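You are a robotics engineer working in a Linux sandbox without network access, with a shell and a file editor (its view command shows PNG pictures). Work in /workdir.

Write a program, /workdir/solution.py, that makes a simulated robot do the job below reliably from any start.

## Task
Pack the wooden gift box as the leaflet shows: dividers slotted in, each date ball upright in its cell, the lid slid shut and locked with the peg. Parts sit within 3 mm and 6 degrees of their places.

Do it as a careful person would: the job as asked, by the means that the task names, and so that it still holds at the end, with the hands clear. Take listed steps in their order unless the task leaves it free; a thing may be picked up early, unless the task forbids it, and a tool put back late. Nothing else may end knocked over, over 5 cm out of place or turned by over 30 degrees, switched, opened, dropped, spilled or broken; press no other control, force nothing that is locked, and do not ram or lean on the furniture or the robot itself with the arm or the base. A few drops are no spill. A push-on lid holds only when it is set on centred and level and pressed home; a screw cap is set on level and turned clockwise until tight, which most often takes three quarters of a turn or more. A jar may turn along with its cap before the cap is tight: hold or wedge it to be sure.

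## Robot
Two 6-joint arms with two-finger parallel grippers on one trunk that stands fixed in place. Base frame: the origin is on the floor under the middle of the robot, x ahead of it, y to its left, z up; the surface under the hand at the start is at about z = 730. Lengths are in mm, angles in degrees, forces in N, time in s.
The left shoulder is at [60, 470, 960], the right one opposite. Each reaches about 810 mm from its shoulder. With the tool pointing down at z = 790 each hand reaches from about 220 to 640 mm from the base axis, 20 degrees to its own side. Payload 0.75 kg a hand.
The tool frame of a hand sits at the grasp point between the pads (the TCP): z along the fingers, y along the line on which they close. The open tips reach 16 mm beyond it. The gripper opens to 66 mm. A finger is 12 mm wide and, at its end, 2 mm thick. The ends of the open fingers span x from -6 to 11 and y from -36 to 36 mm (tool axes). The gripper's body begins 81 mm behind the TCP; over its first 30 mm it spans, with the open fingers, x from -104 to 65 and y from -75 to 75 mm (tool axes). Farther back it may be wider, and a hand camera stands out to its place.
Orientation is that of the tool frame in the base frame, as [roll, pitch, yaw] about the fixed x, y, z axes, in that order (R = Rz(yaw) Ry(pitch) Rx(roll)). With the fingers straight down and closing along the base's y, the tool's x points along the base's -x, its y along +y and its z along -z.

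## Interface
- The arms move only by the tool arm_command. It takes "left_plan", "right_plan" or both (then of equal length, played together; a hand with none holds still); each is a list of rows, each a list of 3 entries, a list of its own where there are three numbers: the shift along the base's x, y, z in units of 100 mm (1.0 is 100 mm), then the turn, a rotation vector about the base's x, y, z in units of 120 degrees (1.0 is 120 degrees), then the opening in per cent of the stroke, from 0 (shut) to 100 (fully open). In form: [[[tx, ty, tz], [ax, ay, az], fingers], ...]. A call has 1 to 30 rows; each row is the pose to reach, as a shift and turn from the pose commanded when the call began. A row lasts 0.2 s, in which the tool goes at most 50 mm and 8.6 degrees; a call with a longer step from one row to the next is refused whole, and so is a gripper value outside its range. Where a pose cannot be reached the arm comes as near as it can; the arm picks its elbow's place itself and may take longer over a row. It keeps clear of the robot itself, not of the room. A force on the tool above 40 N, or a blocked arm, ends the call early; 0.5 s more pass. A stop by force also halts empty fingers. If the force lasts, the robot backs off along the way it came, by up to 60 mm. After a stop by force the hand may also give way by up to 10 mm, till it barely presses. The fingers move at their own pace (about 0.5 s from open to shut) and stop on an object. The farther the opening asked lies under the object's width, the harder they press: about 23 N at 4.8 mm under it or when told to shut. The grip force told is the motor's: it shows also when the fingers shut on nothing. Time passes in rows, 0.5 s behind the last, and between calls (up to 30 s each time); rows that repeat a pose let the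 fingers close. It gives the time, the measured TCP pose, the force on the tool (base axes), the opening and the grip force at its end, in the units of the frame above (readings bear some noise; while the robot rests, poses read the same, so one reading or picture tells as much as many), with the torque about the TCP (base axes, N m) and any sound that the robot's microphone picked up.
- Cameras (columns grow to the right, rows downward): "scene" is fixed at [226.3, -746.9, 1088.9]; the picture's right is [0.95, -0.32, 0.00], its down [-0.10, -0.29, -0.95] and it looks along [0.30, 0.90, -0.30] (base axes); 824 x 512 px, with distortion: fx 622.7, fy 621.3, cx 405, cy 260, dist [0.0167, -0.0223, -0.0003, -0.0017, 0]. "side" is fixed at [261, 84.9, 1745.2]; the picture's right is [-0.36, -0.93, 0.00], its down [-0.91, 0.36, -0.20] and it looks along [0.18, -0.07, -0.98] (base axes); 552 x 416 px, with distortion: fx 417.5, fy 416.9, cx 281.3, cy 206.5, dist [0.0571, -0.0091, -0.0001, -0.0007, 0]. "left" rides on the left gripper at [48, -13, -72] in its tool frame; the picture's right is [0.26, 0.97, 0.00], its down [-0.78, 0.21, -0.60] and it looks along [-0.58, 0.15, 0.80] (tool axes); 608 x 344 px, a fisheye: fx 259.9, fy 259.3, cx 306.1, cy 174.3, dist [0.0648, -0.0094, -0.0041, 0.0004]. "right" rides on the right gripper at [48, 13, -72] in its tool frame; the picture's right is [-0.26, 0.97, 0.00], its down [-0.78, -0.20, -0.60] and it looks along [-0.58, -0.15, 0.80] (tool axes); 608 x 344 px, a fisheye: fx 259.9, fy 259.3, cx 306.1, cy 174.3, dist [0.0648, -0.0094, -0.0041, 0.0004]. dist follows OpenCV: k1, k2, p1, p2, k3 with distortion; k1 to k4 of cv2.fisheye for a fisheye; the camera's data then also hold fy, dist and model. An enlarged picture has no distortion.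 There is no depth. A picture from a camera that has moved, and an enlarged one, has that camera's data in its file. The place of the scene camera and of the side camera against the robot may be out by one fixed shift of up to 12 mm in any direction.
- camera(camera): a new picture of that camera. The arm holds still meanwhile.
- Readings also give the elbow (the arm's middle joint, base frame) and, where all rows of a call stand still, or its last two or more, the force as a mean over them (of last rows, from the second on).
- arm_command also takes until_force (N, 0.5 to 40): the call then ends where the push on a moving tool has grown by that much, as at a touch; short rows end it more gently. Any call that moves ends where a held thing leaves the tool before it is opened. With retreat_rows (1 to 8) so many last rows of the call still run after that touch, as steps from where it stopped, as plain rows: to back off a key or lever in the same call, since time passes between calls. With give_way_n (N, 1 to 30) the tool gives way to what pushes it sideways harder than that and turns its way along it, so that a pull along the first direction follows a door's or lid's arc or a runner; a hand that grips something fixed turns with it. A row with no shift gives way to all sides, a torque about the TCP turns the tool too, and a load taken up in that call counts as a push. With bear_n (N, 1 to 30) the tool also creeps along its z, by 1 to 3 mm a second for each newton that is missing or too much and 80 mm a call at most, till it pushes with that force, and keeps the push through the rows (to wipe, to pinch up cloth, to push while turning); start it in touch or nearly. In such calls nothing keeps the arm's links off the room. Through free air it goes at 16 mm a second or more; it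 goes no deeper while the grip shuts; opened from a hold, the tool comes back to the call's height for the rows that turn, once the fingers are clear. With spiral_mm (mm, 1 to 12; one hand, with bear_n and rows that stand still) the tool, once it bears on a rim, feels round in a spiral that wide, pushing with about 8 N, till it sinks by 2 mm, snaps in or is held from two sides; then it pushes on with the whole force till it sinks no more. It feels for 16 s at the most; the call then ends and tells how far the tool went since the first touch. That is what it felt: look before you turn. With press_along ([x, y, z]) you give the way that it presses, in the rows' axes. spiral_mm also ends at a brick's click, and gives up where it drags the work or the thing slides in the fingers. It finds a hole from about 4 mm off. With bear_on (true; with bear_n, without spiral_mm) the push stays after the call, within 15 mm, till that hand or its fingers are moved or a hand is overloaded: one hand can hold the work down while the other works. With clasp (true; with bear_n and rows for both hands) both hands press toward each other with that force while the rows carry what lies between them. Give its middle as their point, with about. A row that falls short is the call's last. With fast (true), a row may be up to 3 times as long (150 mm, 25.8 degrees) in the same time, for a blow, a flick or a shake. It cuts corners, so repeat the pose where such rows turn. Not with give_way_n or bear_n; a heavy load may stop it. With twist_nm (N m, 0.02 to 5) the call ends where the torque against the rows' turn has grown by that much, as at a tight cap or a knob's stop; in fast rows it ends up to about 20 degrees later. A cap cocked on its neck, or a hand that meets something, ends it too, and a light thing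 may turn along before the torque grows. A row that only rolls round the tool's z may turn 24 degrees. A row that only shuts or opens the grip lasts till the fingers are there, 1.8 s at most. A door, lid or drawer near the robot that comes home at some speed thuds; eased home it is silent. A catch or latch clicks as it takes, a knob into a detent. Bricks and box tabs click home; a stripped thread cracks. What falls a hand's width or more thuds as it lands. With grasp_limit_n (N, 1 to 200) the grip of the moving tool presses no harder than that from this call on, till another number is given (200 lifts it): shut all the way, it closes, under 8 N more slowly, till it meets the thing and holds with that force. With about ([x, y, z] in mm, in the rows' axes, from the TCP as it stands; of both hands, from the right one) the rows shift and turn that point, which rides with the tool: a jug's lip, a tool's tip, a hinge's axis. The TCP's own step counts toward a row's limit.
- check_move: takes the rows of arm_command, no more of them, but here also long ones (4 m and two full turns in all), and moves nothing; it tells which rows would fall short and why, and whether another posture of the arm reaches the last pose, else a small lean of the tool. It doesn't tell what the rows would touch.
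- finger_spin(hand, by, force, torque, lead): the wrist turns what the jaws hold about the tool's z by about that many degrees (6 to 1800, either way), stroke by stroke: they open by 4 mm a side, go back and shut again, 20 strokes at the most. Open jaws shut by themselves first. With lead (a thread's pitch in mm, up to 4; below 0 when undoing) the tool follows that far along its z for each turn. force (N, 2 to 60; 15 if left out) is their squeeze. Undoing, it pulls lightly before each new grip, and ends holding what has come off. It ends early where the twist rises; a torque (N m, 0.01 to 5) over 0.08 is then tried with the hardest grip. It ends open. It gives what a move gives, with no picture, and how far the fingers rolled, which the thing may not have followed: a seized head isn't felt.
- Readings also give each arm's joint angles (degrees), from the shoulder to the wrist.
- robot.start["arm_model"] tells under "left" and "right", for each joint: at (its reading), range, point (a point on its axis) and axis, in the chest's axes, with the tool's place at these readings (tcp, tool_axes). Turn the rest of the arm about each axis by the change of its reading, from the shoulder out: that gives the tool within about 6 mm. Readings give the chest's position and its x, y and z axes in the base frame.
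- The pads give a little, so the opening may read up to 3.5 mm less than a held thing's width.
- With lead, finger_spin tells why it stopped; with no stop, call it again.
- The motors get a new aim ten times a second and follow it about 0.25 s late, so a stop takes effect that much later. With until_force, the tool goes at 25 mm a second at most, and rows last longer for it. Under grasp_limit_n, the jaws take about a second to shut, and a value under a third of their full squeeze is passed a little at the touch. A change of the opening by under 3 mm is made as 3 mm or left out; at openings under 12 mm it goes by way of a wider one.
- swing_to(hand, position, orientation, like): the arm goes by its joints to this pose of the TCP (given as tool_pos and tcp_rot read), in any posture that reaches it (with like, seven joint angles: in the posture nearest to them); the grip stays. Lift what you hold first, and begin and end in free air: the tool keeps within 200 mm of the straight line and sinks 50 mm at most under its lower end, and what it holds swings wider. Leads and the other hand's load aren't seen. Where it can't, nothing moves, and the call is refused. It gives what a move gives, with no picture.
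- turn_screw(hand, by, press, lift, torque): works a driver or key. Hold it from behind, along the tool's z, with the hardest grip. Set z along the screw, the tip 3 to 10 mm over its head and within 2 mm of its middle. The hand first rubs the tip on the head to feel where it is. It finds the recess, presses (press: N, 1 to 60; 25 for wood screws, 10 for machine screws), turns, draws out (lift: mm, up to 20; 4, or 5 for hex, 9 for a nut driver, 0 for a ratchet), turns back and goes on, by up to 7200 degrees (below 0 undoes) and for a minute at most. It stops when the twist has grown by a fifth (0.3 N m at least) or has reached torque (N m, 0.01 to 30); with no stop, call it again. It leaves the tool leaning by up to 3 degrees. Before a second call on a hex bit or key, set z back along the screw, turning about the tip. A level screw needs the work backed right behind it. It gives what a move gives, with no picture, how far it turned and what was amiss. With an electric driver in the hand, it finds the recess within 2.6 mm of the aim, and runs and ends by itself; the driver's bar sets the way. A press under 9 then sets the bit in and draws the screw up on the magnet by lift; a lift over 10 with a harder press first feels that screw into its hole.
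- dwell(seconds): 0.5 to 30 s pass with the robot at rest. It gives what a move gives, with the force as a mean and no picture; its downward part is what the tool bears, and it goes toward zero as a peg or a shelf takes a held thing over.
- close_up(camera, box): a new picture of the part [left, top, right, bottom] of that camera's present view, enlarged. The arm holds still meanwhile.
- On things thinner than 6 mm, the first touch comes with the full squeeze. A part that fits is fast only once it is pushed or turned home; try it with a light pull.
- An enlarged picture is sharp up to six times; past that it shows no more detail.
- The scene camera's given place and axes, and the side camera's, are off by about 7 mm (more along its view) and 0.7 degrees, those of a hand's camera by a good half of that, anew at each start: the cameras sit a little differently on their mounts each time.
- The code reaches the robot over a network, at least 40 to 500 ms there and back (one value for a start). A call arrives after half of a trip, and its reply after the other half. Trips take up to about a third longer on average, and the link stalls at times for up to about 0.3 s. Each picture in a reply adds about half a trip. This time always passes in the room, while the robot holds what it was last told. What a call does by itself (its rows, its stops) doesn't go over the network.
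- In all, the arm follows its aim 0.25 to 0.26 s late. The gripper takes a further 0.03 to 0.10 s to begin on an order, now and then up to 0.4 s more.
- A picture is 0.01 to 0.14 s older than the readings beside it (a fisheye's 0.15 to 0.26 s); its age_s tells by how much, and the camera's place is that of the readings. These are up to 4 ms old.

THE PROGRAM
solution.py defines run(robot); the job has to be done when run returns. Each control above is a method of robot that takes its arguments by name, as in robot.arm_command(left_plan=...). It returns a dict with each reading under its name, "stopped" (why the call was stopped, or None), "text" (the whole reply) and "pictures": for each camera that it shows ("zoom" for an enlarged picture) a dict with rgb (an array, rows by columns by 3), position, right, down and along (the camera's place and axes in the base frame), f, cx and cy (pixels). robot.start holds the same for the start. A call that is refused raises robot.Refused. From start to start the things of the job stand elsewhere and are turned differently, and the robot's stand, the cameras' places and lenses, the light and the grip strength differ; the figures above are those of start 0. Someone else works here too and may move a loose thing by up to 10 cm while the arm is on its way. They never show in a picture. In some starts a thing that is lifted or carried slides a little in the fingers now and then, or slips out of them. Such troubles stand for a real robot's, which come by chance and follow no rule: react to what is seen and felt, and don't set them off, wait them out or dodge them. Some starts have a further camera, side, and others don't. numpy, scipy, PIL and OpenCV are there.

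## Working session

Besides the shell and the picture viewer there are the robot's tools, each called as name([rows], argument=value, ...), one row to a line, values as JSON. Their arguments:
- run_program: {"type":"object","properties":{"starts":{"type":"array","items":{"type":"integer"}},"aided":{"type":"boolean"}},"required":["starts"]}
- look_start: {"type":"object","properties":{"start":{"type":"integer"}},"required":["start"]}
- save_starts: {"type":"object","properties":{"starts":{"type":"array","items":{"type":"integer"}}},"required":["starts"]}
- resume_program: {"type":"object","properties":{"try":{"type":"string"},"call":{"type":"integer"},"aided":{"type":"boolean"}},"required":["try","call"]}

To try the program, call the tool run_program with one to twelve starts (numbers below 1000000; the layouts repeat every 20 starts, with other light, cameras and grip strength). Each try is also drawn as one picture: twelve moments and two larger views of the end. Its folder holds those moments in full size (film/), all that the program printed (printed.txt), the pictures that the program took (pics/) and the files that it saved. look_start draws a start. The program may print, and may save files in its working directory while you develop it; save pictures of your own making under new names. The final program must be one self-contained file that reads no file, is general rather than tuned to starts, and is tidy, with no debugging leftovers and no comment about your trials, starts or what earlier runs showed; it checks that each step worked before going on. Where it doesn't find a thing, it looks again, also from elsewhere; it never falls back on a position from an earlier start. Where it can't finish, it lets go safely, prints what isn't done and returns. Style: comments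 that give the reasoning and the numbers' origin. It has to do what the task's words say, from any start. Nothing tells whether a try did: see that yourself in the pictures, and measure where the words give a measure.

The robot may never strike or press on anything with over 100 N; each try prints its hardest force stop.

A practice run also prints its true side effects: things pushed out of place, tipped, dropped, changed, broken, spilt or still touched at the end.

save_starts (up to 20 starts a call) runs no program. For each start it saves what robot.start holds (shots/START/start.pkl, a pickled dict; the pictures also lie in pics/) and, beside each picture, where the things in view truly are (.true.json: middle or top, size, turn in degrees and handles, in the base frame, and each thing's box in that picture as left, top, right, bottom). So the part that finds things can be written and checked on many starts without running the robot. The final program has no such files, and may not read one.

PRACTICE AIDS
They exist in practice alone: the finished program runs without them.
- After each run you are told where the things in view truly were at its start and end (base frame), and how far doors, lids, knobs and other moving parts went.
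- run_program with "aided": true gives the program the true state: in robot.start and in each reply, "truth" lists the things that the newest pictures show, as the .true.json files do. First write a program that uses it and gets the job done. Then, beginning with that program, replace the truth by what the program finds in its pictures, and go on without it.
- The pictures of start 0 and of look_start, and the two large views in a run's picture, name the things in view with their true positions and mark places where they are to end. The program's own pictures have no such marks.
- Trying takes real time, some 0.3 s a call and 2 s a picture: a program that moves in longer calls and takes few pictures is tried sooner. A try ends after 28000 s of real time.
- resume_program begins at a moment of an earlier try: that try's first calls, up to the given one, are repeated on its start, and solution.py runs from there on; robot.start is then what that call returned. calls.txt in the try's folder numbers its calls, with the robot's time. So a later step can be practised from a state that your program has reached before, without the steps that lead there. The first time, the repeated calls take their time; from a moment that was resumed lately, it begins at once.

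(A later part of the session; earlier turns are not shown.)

```bash
cd /workdir; cat src/f_job.py
```

```text
# ---------------------------------------------------------------- the job

# The leaflet's view from above, as (row from near to far, column from right to left).
CELLS = {COCONUT: [(1, 1), (0, 0), (-1, -1)], PISTACHIO: [(-1, 1), (0, -1), (1, 0)],
         COCOA: [(1, -1), (-1, 0), (0, 1)]}
CELL_SIZE = 2 * SLOT_X, 2 * SLOT_Y
# With the box here the right arm reaches its far left cell, and the left arm all of its slots.
WORK = shift(378, 28, TABLE_Z)
# Where a hand waits: high over its own side of the table, out of the other's way.
PARK = {"left": aim(420, 350, 920, -90), "right": aim(440, -260, 900, 10)}
# The tool's pose in a divider's frame: over its middle, the fingertips 14 mm down its faces.
DIVIDER_GRIP = shift(-3, 0, 26) @ turn(x=180)
# Within these tilts the gripper's body and its camera pass over the balls on the tray.
TILTS = range(-20, 36, 5)
# 4 N hold a ball; from 7 N on it would keep a dent. A grip on its cup's rim reads 31 to 34 mm.
BALL_SQUEEZE, BALL_WIDTHS = 4, (28, 36)
FULL_SQUEEZE = 200  # lifts the limit


def bearing(arm, pose):
    """The heading from an arm's shoulder to a pose."""
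    x, y, _ = pose[:3, 3] - arm.chain.points[1]
    return np.degrees(np.arctan2(y, x))


def divider_pose(long, side):
    """A divider's place in the box: long ones run along y, short ones along x."""
    if long:
        return shift(side * SLOT_X, 0, FLOOR_Z) @ turn(z=90)
    return shift(0, side * SLOT_Y, FLOOR_Z) @ turn(z=180)


def askew(home):
    """The wrist's turn that takes a divider's ends 8 mm off the walls, its side to the right hand."""
    return turn(z=-25 if np.isclose(heading(home), 90) else 25)


def high_end(pose):
    """The height of the higher end of a divider's lower edge."""
    return put(pose, [(-85, 0, 0), (85, 0, 0)])[:, 2].max()


def cell_pose(cell):
    """A ball's place in the box. It sinks into the felt a little."""
    return shift(*np.multiply(cell, CELL_SIZE), FLOOR_Z - 0.7)


def ball_grip(yaw, tilt, roll):
    """The tool's pose in a ball's frame: the pads' last few mm take the cup by its rim."""
    return grasp(0, 0, CUP_RIM + 0.5, yaw, tilt, roll, depth=4)


def lid_pose(out, height, dip):
    """The lid that far out of the box, its nose that high over the sill and dipped by dip degrees."""
    return shift(0, NOSE_Y + out, SILL_Z + height) @ turn(x=dip) @ shift(0, -NOSE_Y, -SILL_Z)


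class Packer:
    """The job's steps, with what they have achieved so far. Each can be begun again after trouble."""

    def __init__(self, robot):
        self.robot = robot
        self.arms = self.left, self.right = Arm(robot, "left"), Arm(robot, "right")
        self.box = None  # its pose
        self.blocks = []  # its model
        self.build(box_blocks())
        self.balls = {}  # cell: (shape, pose in the box)
        self.vacant = []  # places that balls were taken from
        self.calibrated = False
        self.slotted = False  # the present divider stands between the walls
        self.shut = False
        self.pegged = False  # the peg has been let go in the lid's hole

    # -------- shared means

    def build(self, blocks):
        """Add to the box's model what has become a part of it."""
        self.blocks = self.blocks + blocks
        self.box_shape = Shape("box", self.blocks, fewest=45)

    def packed(self):
        return [(shape, self.box @ at) for shape, at in self.balls.values()]

    def bare_box(self):
        return [(self.box_shape, self.box)]

    def around(self):
        """The box and the balls in it: what may stand before or behind another thing."""
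        return self.bare_box() + self.packed()

    def see_box(self, view, off, others=()):
        """Update the box's pose as this camera in this posture sees it; it may be off by off mm.

        It stands on the table, so only the calibration's rest of error lifts or tips it.
        """
        self.box = view.locate(self.box_shape, upright(self.box, TABLE_Z), slack(off, 1.5, 0.5, 0.6 * off),
                               self.packed() + list(others), wider=[3, 3, 1, 1, 1, 3])

    def see_load(self, arm, view, doubt, others=()):
        """The pose of what an arm holds. Twice the doubt off, it has slid in the fingers."""
        pose = view.locate(arm.load, arm.pose @ arm.held, doubt, others)
        if np.abs(gap(inv(arm.held) @ inv(arm.pose) @ pose, np.eye(4)) / doubt).max() > 2:
            arm.held = inv(arm.pose) @ pose
        return pose

    def search(self, arm, what, spots, find):
        """Look from one spot after another till find gives something."""
        arm.asked = STROKE
        for spot in filter(arm.reaches, spots):
            arm.move(spot)
            found = find()
            if found is not None:
                return found
        raise Trouble(f"no {what} is to be seen")

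    def park(self):
        for arm in self.arms:
            arm.move(PARK[arm.side])

    def fits(self, arm, tool):
        """Whether the arm reaches a pose outside the box, with its open fingers 3 mm clear of that."""
        points = put(inv(self.box) @ tool, finger_points(52))
        return not (np.abs(points) < (94, 108, RIM_Z + 3)).all(1).any() and arm.reaches(tool)

    def facing(self, arm, place, grip):
        """A round thing may be taken at any yaw: its pose, turned to suit the arm, or None."""
        poses = (shift(*place[:3, 3]) @ turn(z=bearing(arm, place) + aside - heading(grip @ DOWN))
                 for aside in (0, 20, 40, -20, 60))
        return next((pose for pose in poses if self.fits(arm, pose @ grip)), None)

    def take(self, arm, shape, place, grip, doubt, opening, widths, squeeze=FULL_SQUEEZE, others=()):
        """Come down on a thing seen at place and grip it; two looks on the way show if it was moved.

        grip is the tool's pose in the thing's frame, widths the openings that a good grip reads.
        """
        arm.asked = max(opening, 52)  # wide, so that the camera sees between the fingers
        arm.move(shift(z=45) @ place @ grip)
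        place = arm.look(put(place @ grip, TIPS)).locate(shape, place, doubt, others)
        arm.asked = opening
        arm.move(place @ grip, pace=12)
        arm.settle(place @ grip, 0.8, 1)
        now = arm.peer().locate(shape, place, 0.4 * doubt, others)
        if norm(gap(now @ grip, arm.pose)[:3]) > 4:  # under half a pad's width
            raise Trouble(f"the {shape.name} doesn't stand between the fingers")
        arm.grip(0, grasp_limit_n=squeeze)
        if not widths[0] < arm.opening < widths[1]:
            arm.grip(opening)
            raise Trouble(f"the fingers didn't get the {shape.name}")
        arm.load, arm.held, arm.source, arm.slipped = shape, inv(arm.pose) @ now, now, False

    # -------- the box

    def calibrate(self):
        """Find the box, and with it the faults of cameras and joints, from seven sides."""
        left, right = self.arms
        # Here the fingers show against the wood, and a swing makes each arm's command known.
        left.swing(aim(440, 110, 950, 0, -10))
        right.swing(aim(420, -300, 900))
        for arm in self.arms:
            spots = [shift(*by) @ arm.command for by in ((0, 0, 0), (-60, 0, -20), (50, 40 * arm.sign, -40))]
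            arm.eye = self.search(arm, "outline of the fingers", spots, arm.see_eye)
        sightings = []

        def note(arm, fit):
            sightings.append((arm, arm.angles, inv(arm.pose) @ fit.pose, fit.spread))
            self.box = calibrate_joints(self.arms, sightings, self.box)

        def find(arm):
            fit = find_box(arm.look(), self.box_shape)
            return fit if fit.share > 0.7 and fit.count > 200 else None

        def go_round(arm, spots):
            """Views with unlike yaws and tilts tell the joints' offsets from one another."""
            for spot in spots:
                arm.move(shift(*self.box[:3, 3]) @ spot)
                fit = arm.look().fit(self.box_shape, self.box, slack(6, 3, 1, 2))
                if fit.share < 0.7:
                    raise Trouble("the box isn't seen well")
                note(arm, fit)
            arm.move(PARK[arm.side])

        spots = (aim(420, 105, 930, -45), aim(440, 110, 950, 0, -10), aim(470, 170, 930, -90),
                 aim(400, 30, 930, -60))
        fit = self.search(left, "box", spots, partial(find, left))
        self.box = upright(fit.pose, TABLE_Z)
        note(left, fit)
        go_round(left, [aim(-110, 60, 170, -25), aim(-70, 30, 130, -90, 15), aim(-20, 150, 150, -80)])
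        spots = (shift(*self.box[:3, 3]) @ aim(-110, y, 170, 45, 10) for y in (-130, -90, -170))
        note(right, self.search(right, "box", spots, partial(find, right)))
        go_round(right, [aim(-130, -50, 130, 10, 25), aim(-30, -140, 130, 90, 20)])
        self.build(pale_tops(self.blocks))
        self.calibrated = True

    def free_arm(self):
        return self.right if self.left.load else self.left

    def find_box_again(self):
        arm = self.free_arm()

        def find():
            view = arm.look()
            fit = view.fit(self.box_shape, self.box, slack(5, 3, 0.5, 3), self.packed())
            if fit.share < 0.65:
                fit = find_box(view, self.box_shape, self.shut)
            return fit.pose if fit.share > 0.55 and fit.count > 150 else None

        spots = [WORK @ aim(x, arm.sign * y, 180, arm.sign * yaw)
                 for x, y, yaw in ((22, 110, -90), (102, 130, -90), (2, 60, -30))]
        self.box = self.search(arm, "box", spots, find)

    def drag_box(self, goal):
        """Slide the box over the table, held by its near wall (9 mm thick) above the liner."""
        arm = self.free_arm()
        grips = (grasp(-INSIDE_X - 4.5, 0, LINER_Z + 9, -90 * arm.sign, tilt) for tilt in range(5, 36, 5))
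        grip = next((g for g in grips if arm.reaches(self.box @ g) and arm.reaches(goal @ g)), None)
        if grip is None:
            raise Trouble("the box is out of reach")
        arm.asked = 26
        arm.move(self.box @ shift(z=45) @ grip)
        self.see_box(arm.look(), 4)
        arm.move(self.box @ grip, pace=12)
        arm.settle(self.box @ grip, 1.5, 1)
        arm.grip(0, grasp_limit_n=FULL_SQUEEZE)
        if not 3 < arm.opening < 11:
            arm.grip(26)
            raise Trouble("the fingers didn't get the box's wall")
        # The arm trails its command by some mm under the drag.
        beyond = shift(*(5 * unit(goal[:3, 3] - self.box[:3, 3]))) @ goal
        arm.move(beyond @ inv(upright(self.box, TABLE_Z)) @ arm.pose, pace=8, free=False)
        self.box = goal
        arm.grip(26)
        arm.rise(60)
        arm.asked = STROKE
        arm.move(goal @ aim(0, 130 * arm.sign, 160, -90 * arm.sign))
        self.see_box(arm.look(), 5)

    def fetch_box(self):
        for _ in range(3):
            error = gap(self.box, WORK)
            # So much the arms' reach has to spare at the farthest cell and slot.
            if abs(error[0]) < 16 and abs(error[1]) < 11 and abs(error[5]) < 5:
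                return
            self.drag_box(WORK)
        raise Trouble("the box doesn't come to where both arms reach it")

    # -------- dividers

    def grip_divider(self, shape, place):
        """The opening of 22 mm passes between dividers that stand 32 mm apart."""
        arm = self.left
        self.take(arm, shape, place, DIVIDER_GRIP, slack(3, 2, 0.5, 1), 22, (0.8, 5), others=self.around())
        # The shut fingers have brought it into their middle plane.
        slid = gap(DIVIDER_GRIP @ arm.held, np.eye(4))
        arm.held = inv(DIVIDER_GRIP) @ step_pose(slid * (1, 0, 1, 0, 1, 0))

    def take_divider(self, long):
        arm, shape = self.left, divider_shape(long)

        def find():
            under = (*arm.pose[:2, 3], TRAY_Z + DIVIDER_HEIGHT)
            found = find_dividers(arm.look(under), under)
            # A finger may hide an end or the notches, so the kind is told again from right above.
            for fit, _ in sorted(found, key=lambda one: (one[1] != long, -one[0].count)):
                arm.move(upright(fit.pose, TRAY_Z) @ shift(55, 0, 125) @ turn(x=180))
                closer = fit_divider(arm.look(put(fit.pose, (20, 0, DIVIDER_HEIGHT))), fit.pose)
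                if closer and closer[1] == long:
                    return closer[0].pose
            return None

        # Over the left side of the table, tilted back so that the fingers hide less of it.
        spots = aim(370, 330, 910, -90, -10), aim(420, 310, 930, -90, -10), aim(340, 350, 930, -80, -5)
        self.grip_divider(shape, upright(self.search(arm, shape.name, spots, find), TRAY_Z))
        arm.rise(70)

    def see_held_divider(self, home, low=True, slid=1):
        """The held divider's pose in the frame of its place in the box, from both hands' cameras.

        Its own hand's camera looks along it and sees only a stub: that tells the place sideways
        and the heading. The other one sees its side: the place lengthwise, height and pitch.
        slid scales how far it may have slid between the pads.
        """
        arm, helper = self.arms
        view = arm.look(put(arm.pose, (20, -8, 16)))
        own = arm.pose @ arm.held
        if low:
            # From this near too little of the box shows to tell its lean; that stays as last seen.
            self.box = view.locate(self.box_shape, self.box, slack(1.5, 0.2, 0.02, 1), [(arm.load, own)])
        else:
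            self.see_box(view, 3, [(arm.load, own)])
        fit = view.fit(arm.load, own, [0.5, 0.2, 0.7, 0.2, 0.5, 0.15], self.around())
        own = fit.pose if arm.load.shown_by(fit) else own
        view = helper.look(put(self.box, (0, 0, 35)), 240)
        view.hands.append((hand_shape(arm.opening), arm.pose))
        box = view.locate(self.box_shape, upright(self.box), slack(3, 2, 0.5, 0.7), [(arm.load, own)])
        link = self.box @ inv(box)  # the two arms' errors differ; the box is common to both
        doubt = [2, 0.03, 2.5 * slid, 0.1, 1.5 * slid, 0.03]
        now = link @ view.locate(arm.load, inv(link) @ own, doubt, [(self.box_shape, box)])
        arm.held = inv(arm.pose) @ now
        return inv(self.box @ home) @ now

    def lower_divider(self, home):
        """Bring the divider from over the rim to between the walls, 4 mm over its slots.

        It is only 1 mm shorter than the box is wide. So it goes down askew, and only the wrist,
        which moves smoothly, turns it straight.
        """
        arm, low = self.left, DIVIDER_HEIGHT + 4

        def tool(height):
            return self.box @ home @ shift(z=height) @ inv(arm.held) @ askew(home)

        arm.move(tool(64))
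        self.see_held_divider(home, low=False, slid=1.5)
        arm.settle(tool(60), 1.5, 3)
        arm.move(tool(low + 3), pace=10)
        for _ in range(7):
            arm.settle(tool(low), 0.3, 1.6, 2)
            self.see_held_divider(home)
            straight = inv(self.box @ home) @ arm.pose @ inv(askew(home)) @ arm.held
            along, aside, height, _, pitch, _ = np.abs(gap(straight, shift(z=low)))
< truncated lines 324-664 >
...ms[::-1]
                other.move(PARK[other.side])
                shape, at = self.balls[cell]
                self.grip_in_cell(arm, shape, cell, at)
                self.set_ball_down(arm, cell)

    # -------- the lid

    def take_lid(self):
        """Take the lid by its bar (14 mm thick), unless it already lies in its grooves."""
        arm = self.left

        def find():
            # Its pane lies on its rests on the board, in its grooves, between these, or on the table.
            fit = find_lid(arm.look(), (TRAY_Z + 13, TABLE_Z + PANE_TOP, TRAY_Z + 26, TABLE_Z + 10))
            return fit.pose if fit.share > 0.7 and fit.count > 300 else None

        # Over the left side of the table, and nearer to the box.
        spots = [aim(*at, -90) for at in ((510, 370, 910), (400, 290, 930), (450, 360, 930), (560, 400, 920))]
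        place = self.search(arm, "lid", spots, find)
        nose = put(inv(self.box) @ place, (0, NOSE_Y, SILL_Z))
        if abs(nose[0]) < 10 and nose[1] < 65 and abs(nose[2] - SILL_Z) < 7 and lean(place) < 5:
            return
        place = place if lean(place) > 3 else upright(place)  # a slighter lean is the fit's error
        self.take(arm, LID, place, grasp(0, BAR_Y, PANE_TOP + 2.5), slack(3, 2, 0.6, 1), 30, (10, 16))
        if nose[1] < 100:  # its nose is caught in the box: draw it out before lifting it
            arm.move(shift(*((100 - nose[1]) * place[:3, 1])) @ arm.pose, pace=8, free=False)
        arm.rise(TABLE_Z + RIM_Z + 15 - put(place, (0, 0, SILL_Z))[2])
        arm.held = inv(arm.pose) @ arm.look().locate(LID, arm.pose @ arm.held, [2, 2, 2, 2, 1, 1])

    def enter_lid(self):
        """Lay the lid's nose on the sill and slide it 50 mm into its grooves."""
        arm, helper = self.arms
        if not arm.load:
            self.take_lid()
        if not arm.load:
            return
        mine = self.box  # the box's pose by this arm's reckoning, not the helper's
        helper.asked = STROKE
        helper.move(self.box @ aim(0, -10, 130, 90, 25))

        def measure(off):
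            """The lid's pose in the box's frame, from the other hand's camera."""
            nonlocal mine
            guess = inv(mine) @ arm.pose @ arm.held
            view = helper.look(put(self.box, (0, BAR_Y, SILL_Z)), 260)
            self.see_box(view, 2, [(LID, self.box @ guess)])
            doubt = off * np.array([1, 1, 1, 0.5, 0.3, 0.3])
            now = inv(self.box) @ view.locate(LID, self.box @ guess, doubt, self.around())
            mine = arm.pose @ arm.held @ inv(now)
            return now

        def steer(out, height, dip, within):
            """Bring the lid to a lid_pose, within so many mm sideways and degrees of heading."""
            want = lid_pose(out, height, dip)
            arm.carry(mine @ want, pace=6, free=height > 2)
            for _ in range(12):
                now = measure(1.5)
                x, y, z = put(now, (0, NOSE_Y, SILL_Z)) - put(want, (0, NOSE_Y, SILL_Z))
                if abs(x) < within and abs(y) < 3 and z < 2.2 and abs(heading(now)) < within:
                    return
                arm.settle(mine @ want @ inv(arm.held), 0.2, 1.5, 1)
            raise Trouble("the lid doesn't enter its grooves")

        # 199 mm out, the nose is at the sill's outer edge; 184 mm out, at the grooves' mouths.
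        arm.carry(mine @ lid_pose(215, 15, 0), pace=20)
        measure(4)
        try:
            # The dipped nose, pressed on the sill, is at the grooves' height whatever the arm's sag.
            for stage in ((194, 7, 1.5, 0.8), (194, -1, 1.5, 0.8), (170, 0, 1, 3), (135, 0.3, 0, 5)):
                steer(*stage)
        except Trouble:
            # Straight up from here the lid would lift the box, so it is drawn out first.
            if arm.load:
                out = (inv(mine) @ arm.pose @ arm.held)[1, 3]
                arm.move(shift(*((215 - out) * upright(mine)[:3, 1])) @ arm.pose, pace=8, free=False)
            raise
        arm.release(30)
        arm.rise(45)

    def see_lid(self, guess):
        """How far the lid stands out of the box; tried in steps from the guess outward."""
        arm = self.right
        arm.move(self.box @ aim(0, -30, 140, 90, 20))
        view = arm.look(put(self.box, (0, 30, SILL_Z)), 320)
        self.see_box(view, 4, [(LID, self.box @ shift(y=guess))])
        best = Fit(self.box)
        for out in sorted(guess + 14 * np.arange(-12, 13), key=lambda out: abs(out - guess)):
            if -7 < out < 180 and best.share < 0.65:
                prior = self.box @ shift(y=out)
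                best = better(best, view.fit(LID, prior, [1, 5, 1, 0.3, 0.3, 0.3], self.around(), 0.65))
        # The two side lines fit at any guess; they are up to 0.45 of all edges.
        if best.share < 0.55:
            raise Trouble("the lid isn't seen in its grooves")
        return (inv(self.box) @ best.pose)[1, 3]

    def shut_lid(self):
        """Push the lid home by its bar while the other hand stands behind the box."""
        arm, helper = self.arms
        arm.asked = helper.asked = STROKE
        # The felt no longer shows under the lid.
        self.blocks = [(*block[:3], ANY if block[3] == FELT else block[3]) for block in self.blocks]
        self.build([])
        # The outer finger's pad lies on the bar; the roll lifts the inner finger over the pane.
        pusher = grasp(0, BAR_Y + 7, SILL_Z + 1, roll=-8) @ shift(y=-STROKE / 2)
        out = self.see_lid(135)
        # The box slides up to the other hand, and both arms give: so the push goes beyond the end.
        for beyond in (9, 14, 20):
            helper.move(self.box @ aim(0, -125, 110, 90, 10))
            helper.move(self.box @ aim(0, -112, 40, 90, 10), pace=15)
            behind = self.box @ shift(y=out + 15) @ pusher
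            arm.move(shift(z=50) @ behind)
            arm.move(behind, pace=15)
            arm.settle(behind, 3, 1.5)
            arm.move(self.box @ shift(y=-beyond) @ pusher, pace=6, free=False)
            arm.move(self.box @ shift(y=8) @ pusher, free=False)
            arm.rise(60)
            arm.move(PARK["left"])
            helper.move(shift(y=-10) @ helper.pose, shift(y=-10, z=90) @ helper.pose)
            out = self.see_lid(0)
            if out < 1.2:  # the peg takes up so much
                break
        else:
            raise Trouble("the lid doesn't shut")
        self.build([(*BAR, WALNUT)] + gold_line(lambda *_: 3.5))
        self.shut = True

    # -------- the peg

    def peg_grip(self):
        """The hole is 650 mm from the shoulder; this tilt leaves the elbow bent by 45 degrees there."""
        yaw = bearing(self.right, self.box @ HOLE) - heading(self.box)
        return grasp(0, 0, PEG_TOP - 5, yaw, 28, depth=4)

    def grip_peg(self, sunk, place, others):
        """Take the peg, which stands that deep in a hole, by its head (14 mm thick)."""
        arm, grip = self.right, self.peg_grip()
        self.take(arm, peg_shape(sunk), place, grip, slack(3, 1.5, 0.5), 34, (10, 16), others=others)
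        arm.load = PEG

    def take_peg(self):
        arm, sunk = self.right, 12  # so deep it stands in the tray

        def find():
            found = find_round(arm.look(), peg_shape(sunk), 32, 8, arm.pose[:2, 3], 170, self.around())
            return self.facing(arm, found[0].pose, self.peg_grip()) if found else None

        # Over the right side of the table, low enough for so small a thing.
        spots = aim(370, -300, 890, 10), aim(420, -250, 880, 10), aim(330, -340, 880, 30), aim(450, -160, 880)
        self.grip_peg(sunk, self.search(arm, "peg", spots, find), ())
        arm.rise(70)
        view = arm.look(put(arm.pose @ arm.held, (0, 0, PEG_TOP / 2)), 160)
        arm.held = inv(arm.pose) @ view.locate(arm.load, arm.pose @ arm.held, slack(1.5, 1.5, 2))

    def look_at_hole(self, arm, peg):
        """A close look, and the lid's pose by that arm's reckoning; peg is the peg's pose in the lid."""
        # The left camera is twice as far off.
        view = arm.look(put(self.box @ HOLE, (20, -20, 0)), 344 if arm is self.right else 220)
        view.hands = [(hand_shape(one.opening), one.pose) for one in self.arms]
        others = self.packed() + [(PEG, self.box @ peg)]
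        return view, view.locate(LID, upright(self.box), slack(2.5, 2.5, 0.3, 0.7), others)

    def see_held_peg(self):
        """The held peg's tip in the hole's frame, from both hands' cameras.

        One camera tells a distance only to some mm. But the two look at right angles to each other,
        so of each fit only the shift across its line of sight is needed.
        """
        arm = self.right
        peg = inv(self.box) @ arm.pose @ arm.held
        for one, doubt in ((self.left, slack(1.5, 1.5, 2)), (arm, slack(1, 1, 1))):
            view, lid = self.look_at_hole(one, peg)
            now = view.locate(PEG, lid @ peg, doubt, [(self.box_shape, lid)])
            sight = unit(gap(now, view.pose)[:3])
            peg = inv(lid) @ shift(*(sight * (sight @ gap(lid @ peg, now)[:3]))) @ now
        self.box, arm.held = lid, inv(arm.pose) @ lid @ peg
        return gap(peg, HOLE)[:3]

    def enter_peg(self):
        """Steer the peg's tip into the lid's hole, which has 0.6 mm of play a side."""
        arm = self.right
        if not arm.load:
            self.take_peg()
        arm.carry(upright(self.box) @ HOLE @ shift(z=40))
        for _ in range(4):
            arm.settle(upright(self.box) @ HOLE @ shift(z=22) @ inv(arm.held), 2, 3)
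            self.see_held_peg()
            arm.carry(upright(self.box) @ HOLE @ shift(z=7), pace=6)
            for _ in range(14):
                tip = self.see_held_peg()
                if tip[2] < -6:  # deep enough to stand when let go
                    return
                # A funnel at the hole's mouth takes up 1.6 mm. Beside it a long push would swing the
                # peg round between the pads, so the first one ends just under the bar's top.
                if norm(tip[:2]) < (0.9 if tip[2] > 1 else 1.6) and tip[2] < 10:
                    arm.move(shift(z=(-4 if tip[2] > 1 else -10) - tip[2]) @ arm.pose, pace=3, free=False)
                elif tip[2] > 1:
                    error = (0, 0, np.clip(tip[2], 5, 7)) - tip
                    arm.settle(shift(*(self.box[:3, :3] @ error)) @ arm.pose, 0.2, 3, 1)
                else:
                    break
            arm.rise(20)
        raise Trouble("the peg doesn't enter the lid's hole")

    def see_peg(self):
        """How far the peg that has been let go in the lid's hole stands proud of its place."""
        view, lid = self.look_at_hole(self.left, PEG_HOME)
        # If the lid is out, its tip stands on the sill, 12 mm short.
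        guesses = (lid @ PEG_HOME @ shift(z=proud) for proud in (0, 12))
        fit = better(*(view.fit(PEG, guess, slack(0.7, 3, 1), [(self.box_shape, lid)]) for guess in guesses))
        if not PEG.shown_by(fit):
            raise Trouble("the peg isn't seen in the lid's hole")
        return (inv(lid @ PEG_HOME) @ fit.pose)[2, 3]

    def lock(self):
        """Let the peg drop through the lid into the box. It jams if the lid is out by a mm."""
        arm = self.right
        self.left.asked = STROKE
        self.left.move(upright(self.box) @ HOLE @ aim(0, 155, 40, -90, 25))  # clear of the other hand's body
        if arm.load or not self.pegged:
            self.enter_peg()
        # So the peg first draws the lid home; the joints' friction swallows 2 mm of that.
        for aside in (0, 0, 3, -3):
            if arm.load:
                arm.move(shift(*(self.box[:3, :3] @ (aside, -4, -1))) @ arm.pose, free=False)
                arm.release(24)
                self.pegged = True
                arm.rise(50)
            proud = self.see_peg()
            if proud < 3:
                return
            self.grip_peg(PEG_NECK, upright(self.box) @ PEG_HOME @ shift(z=proud), self.bare_box())
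        raise Trouble("the peg doesn't go home")

    # -------- trouble

    def get_clear(self):
        """Take both hands up and aside; one that no longer holds anything opens first."""
        for arm in self.arms:
            if not arm.load and arm.asked < arm.opening + 4:
                arm.grip(min(arm.opening + 8, STROKE))
            # A swing may sink by 50 mm, and what a hand holds has to pass over the box.
            if arm.pose[2, 3] < TABLE_Z + 130:
                up = shift(z=TABLE_Z + 135 - arm.pose[2, 3]) @ arm.pose
                if arm.solve(up) is None:  # at the end of its reach an arm rises only by drawing in
                    arm.swing(shift(*(40 * unit(arm.chain.points[1] - up[:3, 3]))) @ up)
                else:
                    arm.move(up, pace=15)
        for arm in self.arms:
            arm.swing(PARK[arm.side])

    def let_go(self):
        """Give up safely: what a hand still holds goes back to where it was taken."""
        self.get_clear()
        for arm in self.arms:
            if arm.load:
                arm.carry(shift(z=60) @ arm.source)
                arm.carry(shift(z=1) @ arm.source, pace=8, free=False)
                arm.release(arm.opening + 12)
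        self.get_clear()

    def recover(self):
        """After trouble: get clear, find the box again, and fetch it if it has moved."""
        self.get_clear()
        if self.calibrated:
            self.find_box_again()
            if not self.shut:
                self.fetch_box()
            self.get_clear()

    def attempt(self, what, *actions):
        """Whether the actions went through. A fit to a bad picture may also fail numerically."""
        try:
            for action in actions:
                action()
        except (Trouble, self.robot.Refused, ValueError, cv2.error) as trouble:
            print(f"Trouble with {what}: {trouble}.")
            return False
        return True

    def persist(self, what, step):
        """Do a step, with up to four more attempts after trouble."""
        return self.attempt(what, step) or any(self.attempt(what, self.recover, step) for _ in range(4))

    def steps(self):
        """The leaflet's steps in its order, after fetching the box."""
        steps = [("finding the box", self.calibrate), ("fetching the box", self.fetch_box)]
        for long, side in ((True, 1), (True, -1), (False, -1), (False, 1)):
            steps.append((f"a {divider_shape(long).name}", partial(self.add_divider, long, side)))
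        steps.append(("making room", self.park))
        for flavour, cells in CELLS.items():
            steps += [(f"a {NAMES[flavour]}", partial(self.add_ball, flavour, cell)) for cell in cells]
        return steps + [("checking the balls", self.check_balls), ("entering the lid", self.enter_lid),
                        ("shutting the lid", self.shut_lid), ("the peg", self.lock),
                        ("taking the hands away", self.park)]
```

```bash
cd /workdir; cat src/z_run.py; cat dev/mk.sh dev/rs.sh; ls dev; wc src/*.py
```

```text
def run(robot):
    packer = Packer(robot)
    steps = packer.steps()
    while steps and packer.persist(*steps[0]):
        steps.pop(0)
    if steps:
        packer.attempt("letting go", packer.let_go)
        print("Not done:", ", ".join(what for what, _ in steps))
#!/bin/bash
# mk.sh [extra.py] -> solution.py = library + harness (+ extra)
cat /workdir/src/[a-y]_*.py /workdir/dev/rec.py "$@" > /workdir/solution.py
#!/bin/bash
# rs.sh run step [extra.py] -> solution.py resuming before that step
(cat /workdir/src/[a-y]_*.py /workdir/dev/rec.py; python3 -c "
import pickle,sys
c,t=pickle.load(open('/workdir/runs/$1/out.pkl','rb'))['states'][$2]; print('STATE=%r'%t); print('resume at call',c,file=sys.stderr)"; shift 2; [ -n "$1" ] && cat "$@") > /workdir/solution.py
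a1.py
a10.py
a11.py
a12.py
a13.py
a14.py
a15.py
a16.py
a17.py
a18.py
a19.py
a2.py
a20.py
a21.py
a22.py
a23.py
a24.py
a3.py
a4.py
a5.py
a6.py
a7.py
a8.py
a9.py
b1.py
b2.py
b3.py
b4.py
b5.py
b6.py
b7.py
b8.py
bias.py
boxfit.py
boxposes.pkl
c1.py
c2.py
c3.py
c4.py
c5.py
c6.py
cells.py
dims.py
drop.py
drop2.py
e1.py
e10.py
e11.py
e2.py
e3.py
e4.py
e5.py
e6.py
e7.py
e_side.py
ed.py
endpics.py
endpics2.py
explib.py
f1.py
f2.py
f3.py
final.py
final_more.txt
fing.py
fing2.py
fing3.py
fingers.pkl
g1.py
g2.py
g3.py
g4.py
g5.py
g6.py
h1.py
h2.py
h3.py
h4.py
h5.py
h6.py
h7.py
h8.py
h9.py
hole.py
hole2.py
i1.py
i2.py
i3.py
i4.py
i5.py
i6.py
i7.py
i8.py
kin.py
leaf.py
lib.py
lidm.py
lidm2.py
lidposes.pkl
marg.py
miss.py
mk.sh
mont.py
pc.py
pm.py
ptruth.py
rec.py
res.py
rs.sh
seat.py
snap.py
survey.py
tip.py
tip2.py
topple.py
until1.py
v.py
vis0.py
x.py
   100    520   3440 src/a_base.py
   338   2452  18712 src/b_view.py
   161   1131   7667 src/c_shapes.py
   275   1851  14333 src/d_arm.py
   170   1328   9577 src/e_find.py
   957   6105  48073 src/f_job.py
    10     27    271 src/z_run.py
  2011  13414 102073 total
```

```bash
cd /workdir; sed -n 318,670p src/f_job.py
```

```text
        for _ in range(7):
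            arm.settle(tool(low), 0.3, 1.6, 2)
            self.see_held_divider(home)
            straight = inv(self.box @ home) @ arm.pose @ inv(askew(home)) @ arm.held
            along, aside, height, _, pitch, _ = np.abs(gap(straight, shift(z=low)))
            height += 1.5 * pitch  # a degree of pitch lowers an end by 1.5 mm
            if along < 0.6 and aside < 1.5 and height < 2.6:
                break
        # The soft arm and the loose box give way by 2 mm.
        if along > 2 or height > 4:
            raise Trouble("the divider doesn't go down between the walls")
        self.slotted = True
        arm.move(arm.pose @ inv(askew(home)), free=False)

    def line_up_divider(self, home, aside, height):
        """Steer the divider between the walls till it is level and that far aside and up."""
        arm, inside = self.left, height < DIVIDER_HEIGHT
        for _ in range(8):
            now = self.see_held_divider(home)
            error = np.abs(gap(now, shift(0, aside, height)))
            # A degree of heading shifts the ends by 1.5 mm; the slots have 0.5 mm of play a side.
            miss = 0 if inside else error[1] + 1.5 * error[5]
            if (miss < 0.65 and error[2] < 2.2 and error[4] < 1) or miss > 10:
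                break
            # Lengthwise the walls have it now; to pull against them would only drag the box.
            arm.settle(self.box @ home @ shift(now[0, 3], aside, height) @ inv(arm.held), 0.15, 2, 1)
        if miss > 2:
            raise Trouble("the divider doesn't line up with its slots")

    def drop_divider(self, home):
        """Let the divider drop from 3 mm over its slots; the fingers stay round it till it is in."""
        arm = self.left
        shape = arm.load
        try:
            # The measure may be off by as much as the slots' play, so after a miss the aim varies.
            for aside in (0, 0, 0.7, -0.7, 1.4, -1.4):
                self.line_up_divider(home, aside, DIVIDER_HEIGHT + 3)
                arm.release(12)
                arm.grip(0)
                # Fingers that shut on nothing tell that it has dropped.
                if arm.opening < 0.8:
                    return
                arm.load, arm.held = shape, arm.held @ shift(z=-6)
                if high_end(self.see_held_divider(home, slid=2)) < DIVIDER_HEIGHT - 3:
                    return
            raise Trouble("the divider doesn't drop into its slots")
        except Trouble:
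            # Drawn straight up between the walls it might wedge and lift the box.
            if arm.load:
                arm.move(self.box @ home @ shift(z=DIVIDER_HEIGHT + 4) @ inv(arm.held), free=False)
                arm.move(arm.pose @ askew(home), free=False)
                self.slotted = False
            raise

    def see_divider(self, shape, home):
        """The pose of a divider that is in or on its slots, in the frame of its place."""
        arm = self.left
        arm.asked = STROKE
        arm.move(self.box @ aim(-60, 70, 130, -45))  # over a corner, both kinds show their sides
        view = arm.look(put(self.box, (0, 0, 20)), 260)
        self.see_box(view, 2, [(shape, self.box @ home)])
        best = Fit(self.box)
        for out in (0, 0.5, 1):  # the farther out of its slots, the less they guide it
            if best.share < 0.75:
                prior = self.box @ home @ shift(z=out * DIVIDER_HEIGHT)
                doubt = [0.5, 0.5 + 2 * out, 5, 1, 2, 0.3 + out]
                best = better(best, view.fit(shape, prior, doubt, self.around()))
        if not shape.shown_by(best):
            raise Trouble(f"the {shape.name} isn't seen in the box")
        return inv(self.box @ home) @ best.pose

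    def add_divider(self, long, side):
        arm, helper = self.arms
        shape, home = divider_shape(long), divider_pose(long, side)
        helper.asked = STROKE
        helper.move(self.box @ aim(-150, -190, 140, 57, 15))  # clear of the other hand's body
        if not self.slotted:
            if not arm.load:
                self.take_divider(long)
            self.lower_divider(home)
            self.drop_divider(home)
        for last in (False, False, False, True):
            if arm.opening < 12:
                arm.release(12)
                arm.rise(45)
            seat = self.see_divider(shape, home)
            if high_end(seat) < 2.5:  # 3 mm are allowed
                break
            if last:
                raise Trouble("the divider doesn't go home")
            # When one end drops 3 degrees ahead of the other, it wedges between the walls.
            self.grip_divider(shape, self.box @ home @ seat)
            if high_end(seat) < DIVIDER_HEIGHT - 2:
                self.line_up_divider(home, 0, 4)
            else:
                self.drop_divider(home)
        self.slotted = False
        # Like the liners, it looks a little lower than it is.
        corners = (put(home, np.array(block[:3]).T).round(3) for block in divider_blocks(long))
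        blocks = [(*np.minimum(pair, (np.inf, np.inf, LINER_Z - 0.4)).T, BIRCH) for pair in corners]
        self.build(blocks + pale_tops(blocks))

    # -------- balls outside the box

    def see_ball(self, shape, place):
        """The pose of a ball that stands or lies near place, from two sides; None if it has gone."""
        arm, misfits, view = self.right, 0, None
        for side in (-45, 45):
            over = shift(*place[:3, 3]) @ turn(z=bearing(arm, place))
            spot = next(filter(arm.reaches, (over @ aim(5, side, 85, 0, tilt) for tilt in (5, 20, 35))), None)
            if spot is not None:
                arm.move(spot)
                view = arm.look(put(place, (0, 0, BALL_MIDDLE)))
                place = view.fit(shape, place, slack(7, 4), self.around()).pose
                misfits += posture_misfits(view, shape, put(place, (0, 0, BALL_MIDDLE)))
        if view is None:
            return None
        # The right posture leads by 0.2 or more. Only a fallen ball lies, so standing gets half of that.
        misfits[0] -= 0.1
        place = shift(*put(place, (0, 0, BALL_MIDDLE))) @ POSTURES[misfits.argmin()] @ shift(z=-BALL_MIDDLE)
        fit = view.fit(shape, place, slack(3, 3), self.around())
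        return fit.pose if fit.share > 0.45 else None

    def find_ball(self, shape):
        """The pose of the nearest such ball outside the box."""
        arm = self.right

        def find():
            # The outline of a standing ball fits only a third of one that lies.
            found = find_round(arm.look(), shape, 18, 16.5, arm.pose[:2, 3], 240, self.around(), least=0.3)
            places = [fit.pose for fit in found if np.abs((inv(self.box) @ fit.pose)[:2, 3]).max() > 105]
            places.sort(key=lambda place: norm(place[:3, 3] - arm.chain.points[1]))
            poses = (self.see_ball(shape, place) for place in places)
            return next((pose for pose in poses if pose is not None), None)

        # Over the right side of the table, then farther and farther round it.
        spots = [aim(x, y, 895, yaw, tilt) for x, y, yaw, tilt in
                 ((450, -215, 10, 0), (520, -215, 10, 0), (430, -150, 10, 0), (430, -310, 20, 0),
                  (540, -290, 20, 0), (340, -230, 10, 0), (560, -20, 45, 20), (500, -400, 10, 0))]
        return self.search(arm, shape.name, spots, find)

    def lift_ball(self, shape, place, grip):
        """Take a ball, lift it over the box's rim, and see how it sits in the fingers."""
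        arm = self.right
        self.take(arm, shape, place, grip, slack(4, 3), 52, BALL_WIDTHS, BALL_SQUEEZE)
        self.vacant.append(put(place, (0, 0, BALL_MIDDLE)) - (0, 0, BALL_MIDDLE))
        arm.rise(58)
        arm.held = inv(arm.pose) @ arm.peer().locate(shape, arm.pose @ arm.held, slack(2, 1))

    def righting_grip(self, place):
        """The grip on a ball from which tilting the hand brings it nearest to upright."""
        rim = put(place, (0, 0, CUP_RIM))
        grips = [inv(place) @ grasp(*rim, yaw, tilt, depth=5)
                 for yaw in range(-60, 150, 10) for tilt in TILTS]
        grips.sort(key=lambda grip: min(lean(aim(0, 0, 0, 0, tilt) @ inv(grip)) for tilt in TILTS))
        for grip in grips:
            if self.fits(self.right, place @ grip):
                return grip
        raise Trouble("the ball is out of reach")

    def stand_ball(self):
        """Set the held ball on a vacant place: upright, or else on its side for a second round.

        From a lean of under 34 degrees its weight is still over the cup's foot, and rights it.
        """
        arm, options, places = self.right, [], enumerate(self.vacant)
        for (number, place), aside, tilt in itertools.product(places, (0, 20, 40, -20), TILTS):
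            ball = aim(0, 0, 0, bearing(arm, shift(*place)) + aside, tilt) @ arm.held
            x, y, _ = put(ball, (0, 0, BALL_MIDDLE))
            lowest = put(ball, arm.load.parts[0])[:, 2].min()
            rank = round(lean(ball) if lean(ball) < 30 else 30 + abs(lean(ball) - ON_ITS_SIDE))
            options.append((rank, number, shift(*(place - (x, y, lowest - 2))) @ ball @ inv(arm.held)))
        for _, number, tool in sorted(options, key=lambda option: option[:2]):
            if self.fits(arm, tool):
                arm.move(shift(z=70) @ tool)
                arm.move(tool, pace=8)
                arm.settle(tool, 3, 1.5)
                arm.release(56)
                self.vacant.pop(number)
                arm.rise(70)
                return
        raise Trouble("there is no free place for the ball")

    def take_ball(self, shape, cell):
        """Take a ball the way that its cell needs; one that lies, or stands too tight, is moved first."""
        for _ in range(5):
            place = self.find_ball(shape)
            for grip in self.cell_grips(self.right, cell) if lean(place) < 30 else ():
                turned = self.facing(self.right, place, grip)
                if turned is not None:
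                    self.lift_ball(shape, turned, grip)
                    return
            self.lift_ball(shape, place, self.righting_grip(place))
            self.stand_ball()
        raise Trouble(f"the {shape.name} doesn't stay upright")

    # -------- balls in the box

    def cell_grips(self, arm, cell):
        """The grips that reach a ball in a cell, those that leave the fingers most room first."""
        home, fingers = cell_pose(cell), finger_points(34.4)  # as wide as the cup's rim

        def room(angles):
            """The fingers' least distance from the cell's sides (50 by 56 mm) and the box's walls."""
            grip = ball_grip(*angles)
            points = put(shift(z=3) @ grip, fingers)
            x, y, z = put(home, points).T
            aside = np.c_[25 - abs(points[:, 0]), 28 - abs(points[:, 1]),
                          INSIDE_X - abs(x), INSIDE_Y + y, INSIDE_Y - y]
            above = z[:, None] - [LINER_Z, LINER_Z, RIM_Z, RIM_Z, SILL_Z]
            clear = np.hypot(aside.clip(0), above.clip(0)) + np.maximum(aside, above).clip(None, 0)
            # The camera has to see the ball's middle over the rim.
            sight = (grip @ arm.eye)[:3, 3] - (0, 0, BALL_MIDDLE)
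            at_rim = put(home, sight * (RIM_Z - FLOOR_Z - BALL_MIDDLE) / sight[2])
            hidden = max(0, *(np.abs(at_rim[:2]) + 5 - (INSIDE_X, INSIDE_Y)))
            # Ties go to grips without roll, and with the wrist near the middle of its range.
            yaw, _, roll = angles
            return clear.min() - 0.15 * hidden - 0.05 * abs(roll) - 0.005 * abs(yaw + 20 * arm.sign)

        options = itertools.product(-arm.sign * np.arange(-40, 100, 10), range(-10, 31, 5), (-5, 0, 5))
        grips = (ball_grip(*angles) for angles in sorted(options, key=room, reverse=True)[:150])
        return (grip for grip in grips if arm.reaches(self.box @ home @ grip))

    def regrip_ball(self, arm, shape, pose):
        """Shut the fingers on the ball at that pose in a cell; tells whether they got it."""
        arm.grip(0, grasp_limit_n=BALL_SQUEEZE)
        if arm.opening < BALL_WIDTHS[0]:
            arm.grip(39)
            return False
        arm.load, arm.held = shape, inv(arm.pose) @ pose
        return True

    def grip_in_cell(self, arm, shape, cell, at):
        """Take hold of a ball whose pose in the box is at."""
        home, grip = cell_pose(cell), next(self.cell_grips(arm, cell), None)
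        if grip is None:
            raise Trouble("a cell is out of reach")
        arm.asked = 41
        # Halfway to the ball, and 4 mm high, the open fingers clear both it and the cell's sides.
        over = shift(*np.clip(gap(at, home)[:2] / 2, -3.5, 3.5), 4) @ home
        arm.move(self.box @ over @ shift(z=70) @ grip)
        arm.move(self.box @ over @ shift(z=24) @ grip, pace=12)
        self.see_box(arm.peer(), 3)
        arm.settle(self.box @ over @ shift(z=16) @ grip, 0.6, 2)
        arm.move(self.box @ over @ grip, pace=4, free=False)
        if not self.regrip_ball(arm, shape, self.box @ at):
            raise Trouble(f"the fingers didn't get the {shape.name}")

    def see_cells(self, shapes):
        """Fit from above the ball that shapes gives for each cell; the poses are in the box's frame."""
        arm, fits = self.left, {}
        arm.asked = STROKE
        self.right.move(PARK["right"])
        for column in (1, 0, -1):
            middle = self.box @ cell_pose((0, column))
            arm.move(middle @ aim(0, 25, 120, -90, 10))
            view = arm.look(put(middle, (0, 0, BALL_MIDDLE)))
            self.see_box(view, 2)
            for cell in (cell for cell in shapes if cell[1] == column):
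                # It is either near the middle, or anywhere in the cell.
                fit = partial(view.fit, shapes[cell], self.box @ cell_pose(cell), others=self.bare_box())
                fits[cell] = better(fit(slack(2.5), enough=0.55), fit(slack(6), enough=0.55))
                fits[cell].pose = inv(self.box) @ fits[cell].pose
        return fits

    def take_stray(self, shape):
        """A ball that has slipped may have fallen into any empty cell; if so, lift it out."""
        cells = itertools.product((-1, 0, 1), repeat=2)
        fits = self.see_cells({cell: shape for cell in cells if cell not in self.balls})
        self.left.move(PARK["left"])
        for cell, fit in sorted(fits.items(), key=lambda item: -item[1].share):
            # The lines of an empty cell mimic a quarter of a ball's outline. A ball has 12 mm of room.
            if shape.shown_by(fit) and np.abs(gap(fit.pose, cell_pose(cell))[:2]).max() < 15:
                self.grip_in_cell(self.right, shape, cell, fit.pose)
                self.right.rise(75)
                break

    def set_ball_down(self, arm, cell):
        """From 2.5 mm over the floor: centre the ball, let go, and check before the fingers leave."""
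        shape, home = arm.load, cell_pose(cell)
        self.balls.pop(cell, None)

        def look(ball):
            view = arm.peer()
            self.see_box(view, 1.5, [(shape, ball)])
            return view

        try:
            for last in (False, False, True):
                for _ in range(3):
                    now = arm.pose @ arm.held
                    fit = look(now).fit(shape, now, slack(1.5, 0.7), self.around(), 0.5)
                    # A dark ball before a dark wall may not show; it is then where the hand has it.
                    now = fit.pose if shape.shown_by(fit) else now
                    error = gap(self.box @ home @ shift(z=2.5), now)[:3]
                    if norm(error[:2]) < 0.9 and abs(error[2]) < 1.5:
                        break
                    arm.settle(shift(*error) @ arm.pose, 0.3, 1.5, 1)
                arm.release(39)  # 2 mm off the cup on each side, and still clear of the dividers
                fit = look(now).fit(shape, self.box @ home, slack(1.5), self.around(), 0.5)
                if last or not shape.shown_by(fit) or norm(gap(self.box @ home, fit.pose)[:2]) < 1.3:
                    break
                # If it has slid down in the fingers, their tips would now pinch it above its middle.
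                if put(inv(fit.pose) @ arm.pose, TIPS)[2] > BALL_MIDDLE - 1:
                    break
                if not self.regrip_ball(arm, shape, fit.pose):
                    break
        finally:
            # Even after trouble it stays in its cell; all balls are measured again before the lid.
            self.balls[cell], arm.load = (shape, home), None
        arm.rise(75)

    def add_ball(self, flavour, cell):
        arm, shape, home = self.right, Ball(flavour), cell_pose(cell)
        if cell in self.balls:
            return
        if arm.slipped and not arm.load:
            self.take_stray(shape)
        if arm.load:
            self.stand_ball()  # after trouble, how it sits in the fingers isn't known
        self.take_ball(shape, cell)
        # It passes 12 mm over the rim, and is seen against its cell from just over the other balls.
        arm.carry(self.box @ home @ shift(z=62))
        arm.carry(self.box @ home @ shift(z=40), pace=12)
        view = arm.peer()
        self.see_box(view, 3, [(shape, arm.pose @ arm.held)])
        arm.held = inv(arm.pose) @ self.see_load(arm, view, slack(1.5, 0.7), self.around())
        arm.carry(self.box @ home @ shift(z=12), pace=8)
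        arm.settle(self.box @ home @ shift(z=12) @ inv(arm.held), 0.6, 2)
        arm.carry(self.box @ home @ shift(z=2.5), pace=5, free=False)
        self.set_ball_down(arm, cell)

    def check_balls(self):
        """Measure all balls, and centre anew those that are off."""
        for last in (False, False, False, True):
            shapes = {cell: shape for cell, (shape, _) in self.balls.items()}
            self.balls = {cell: (shapes[cell], fit.pose) for cell, fit in self.see_cells(shapes).items()}
            # The measure is good to about 0.6 mm, and 3 mm are allowed.
            wrong = [cell for cell, (_, at) in self.balls.items()
                     if norm(gap(at, cell_pose(cell))[:2]) > (2.4 if last else 1.8)]
            if not wrong:
                return
            if last:
                raise Trouble("a ball doesn't stay in the middle of its cell")
            for cell in wrong:
                arm, other = self.arms if cell[1] >= 0 else self.arms[::-1]
                other.move(PARK[other.side])
                shape, at = self.balls[cell]
                self.grip_in_cell(arm, shape, cell, at)
                self.set_ball_down(arm, cell)

    # -------- the lid
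```

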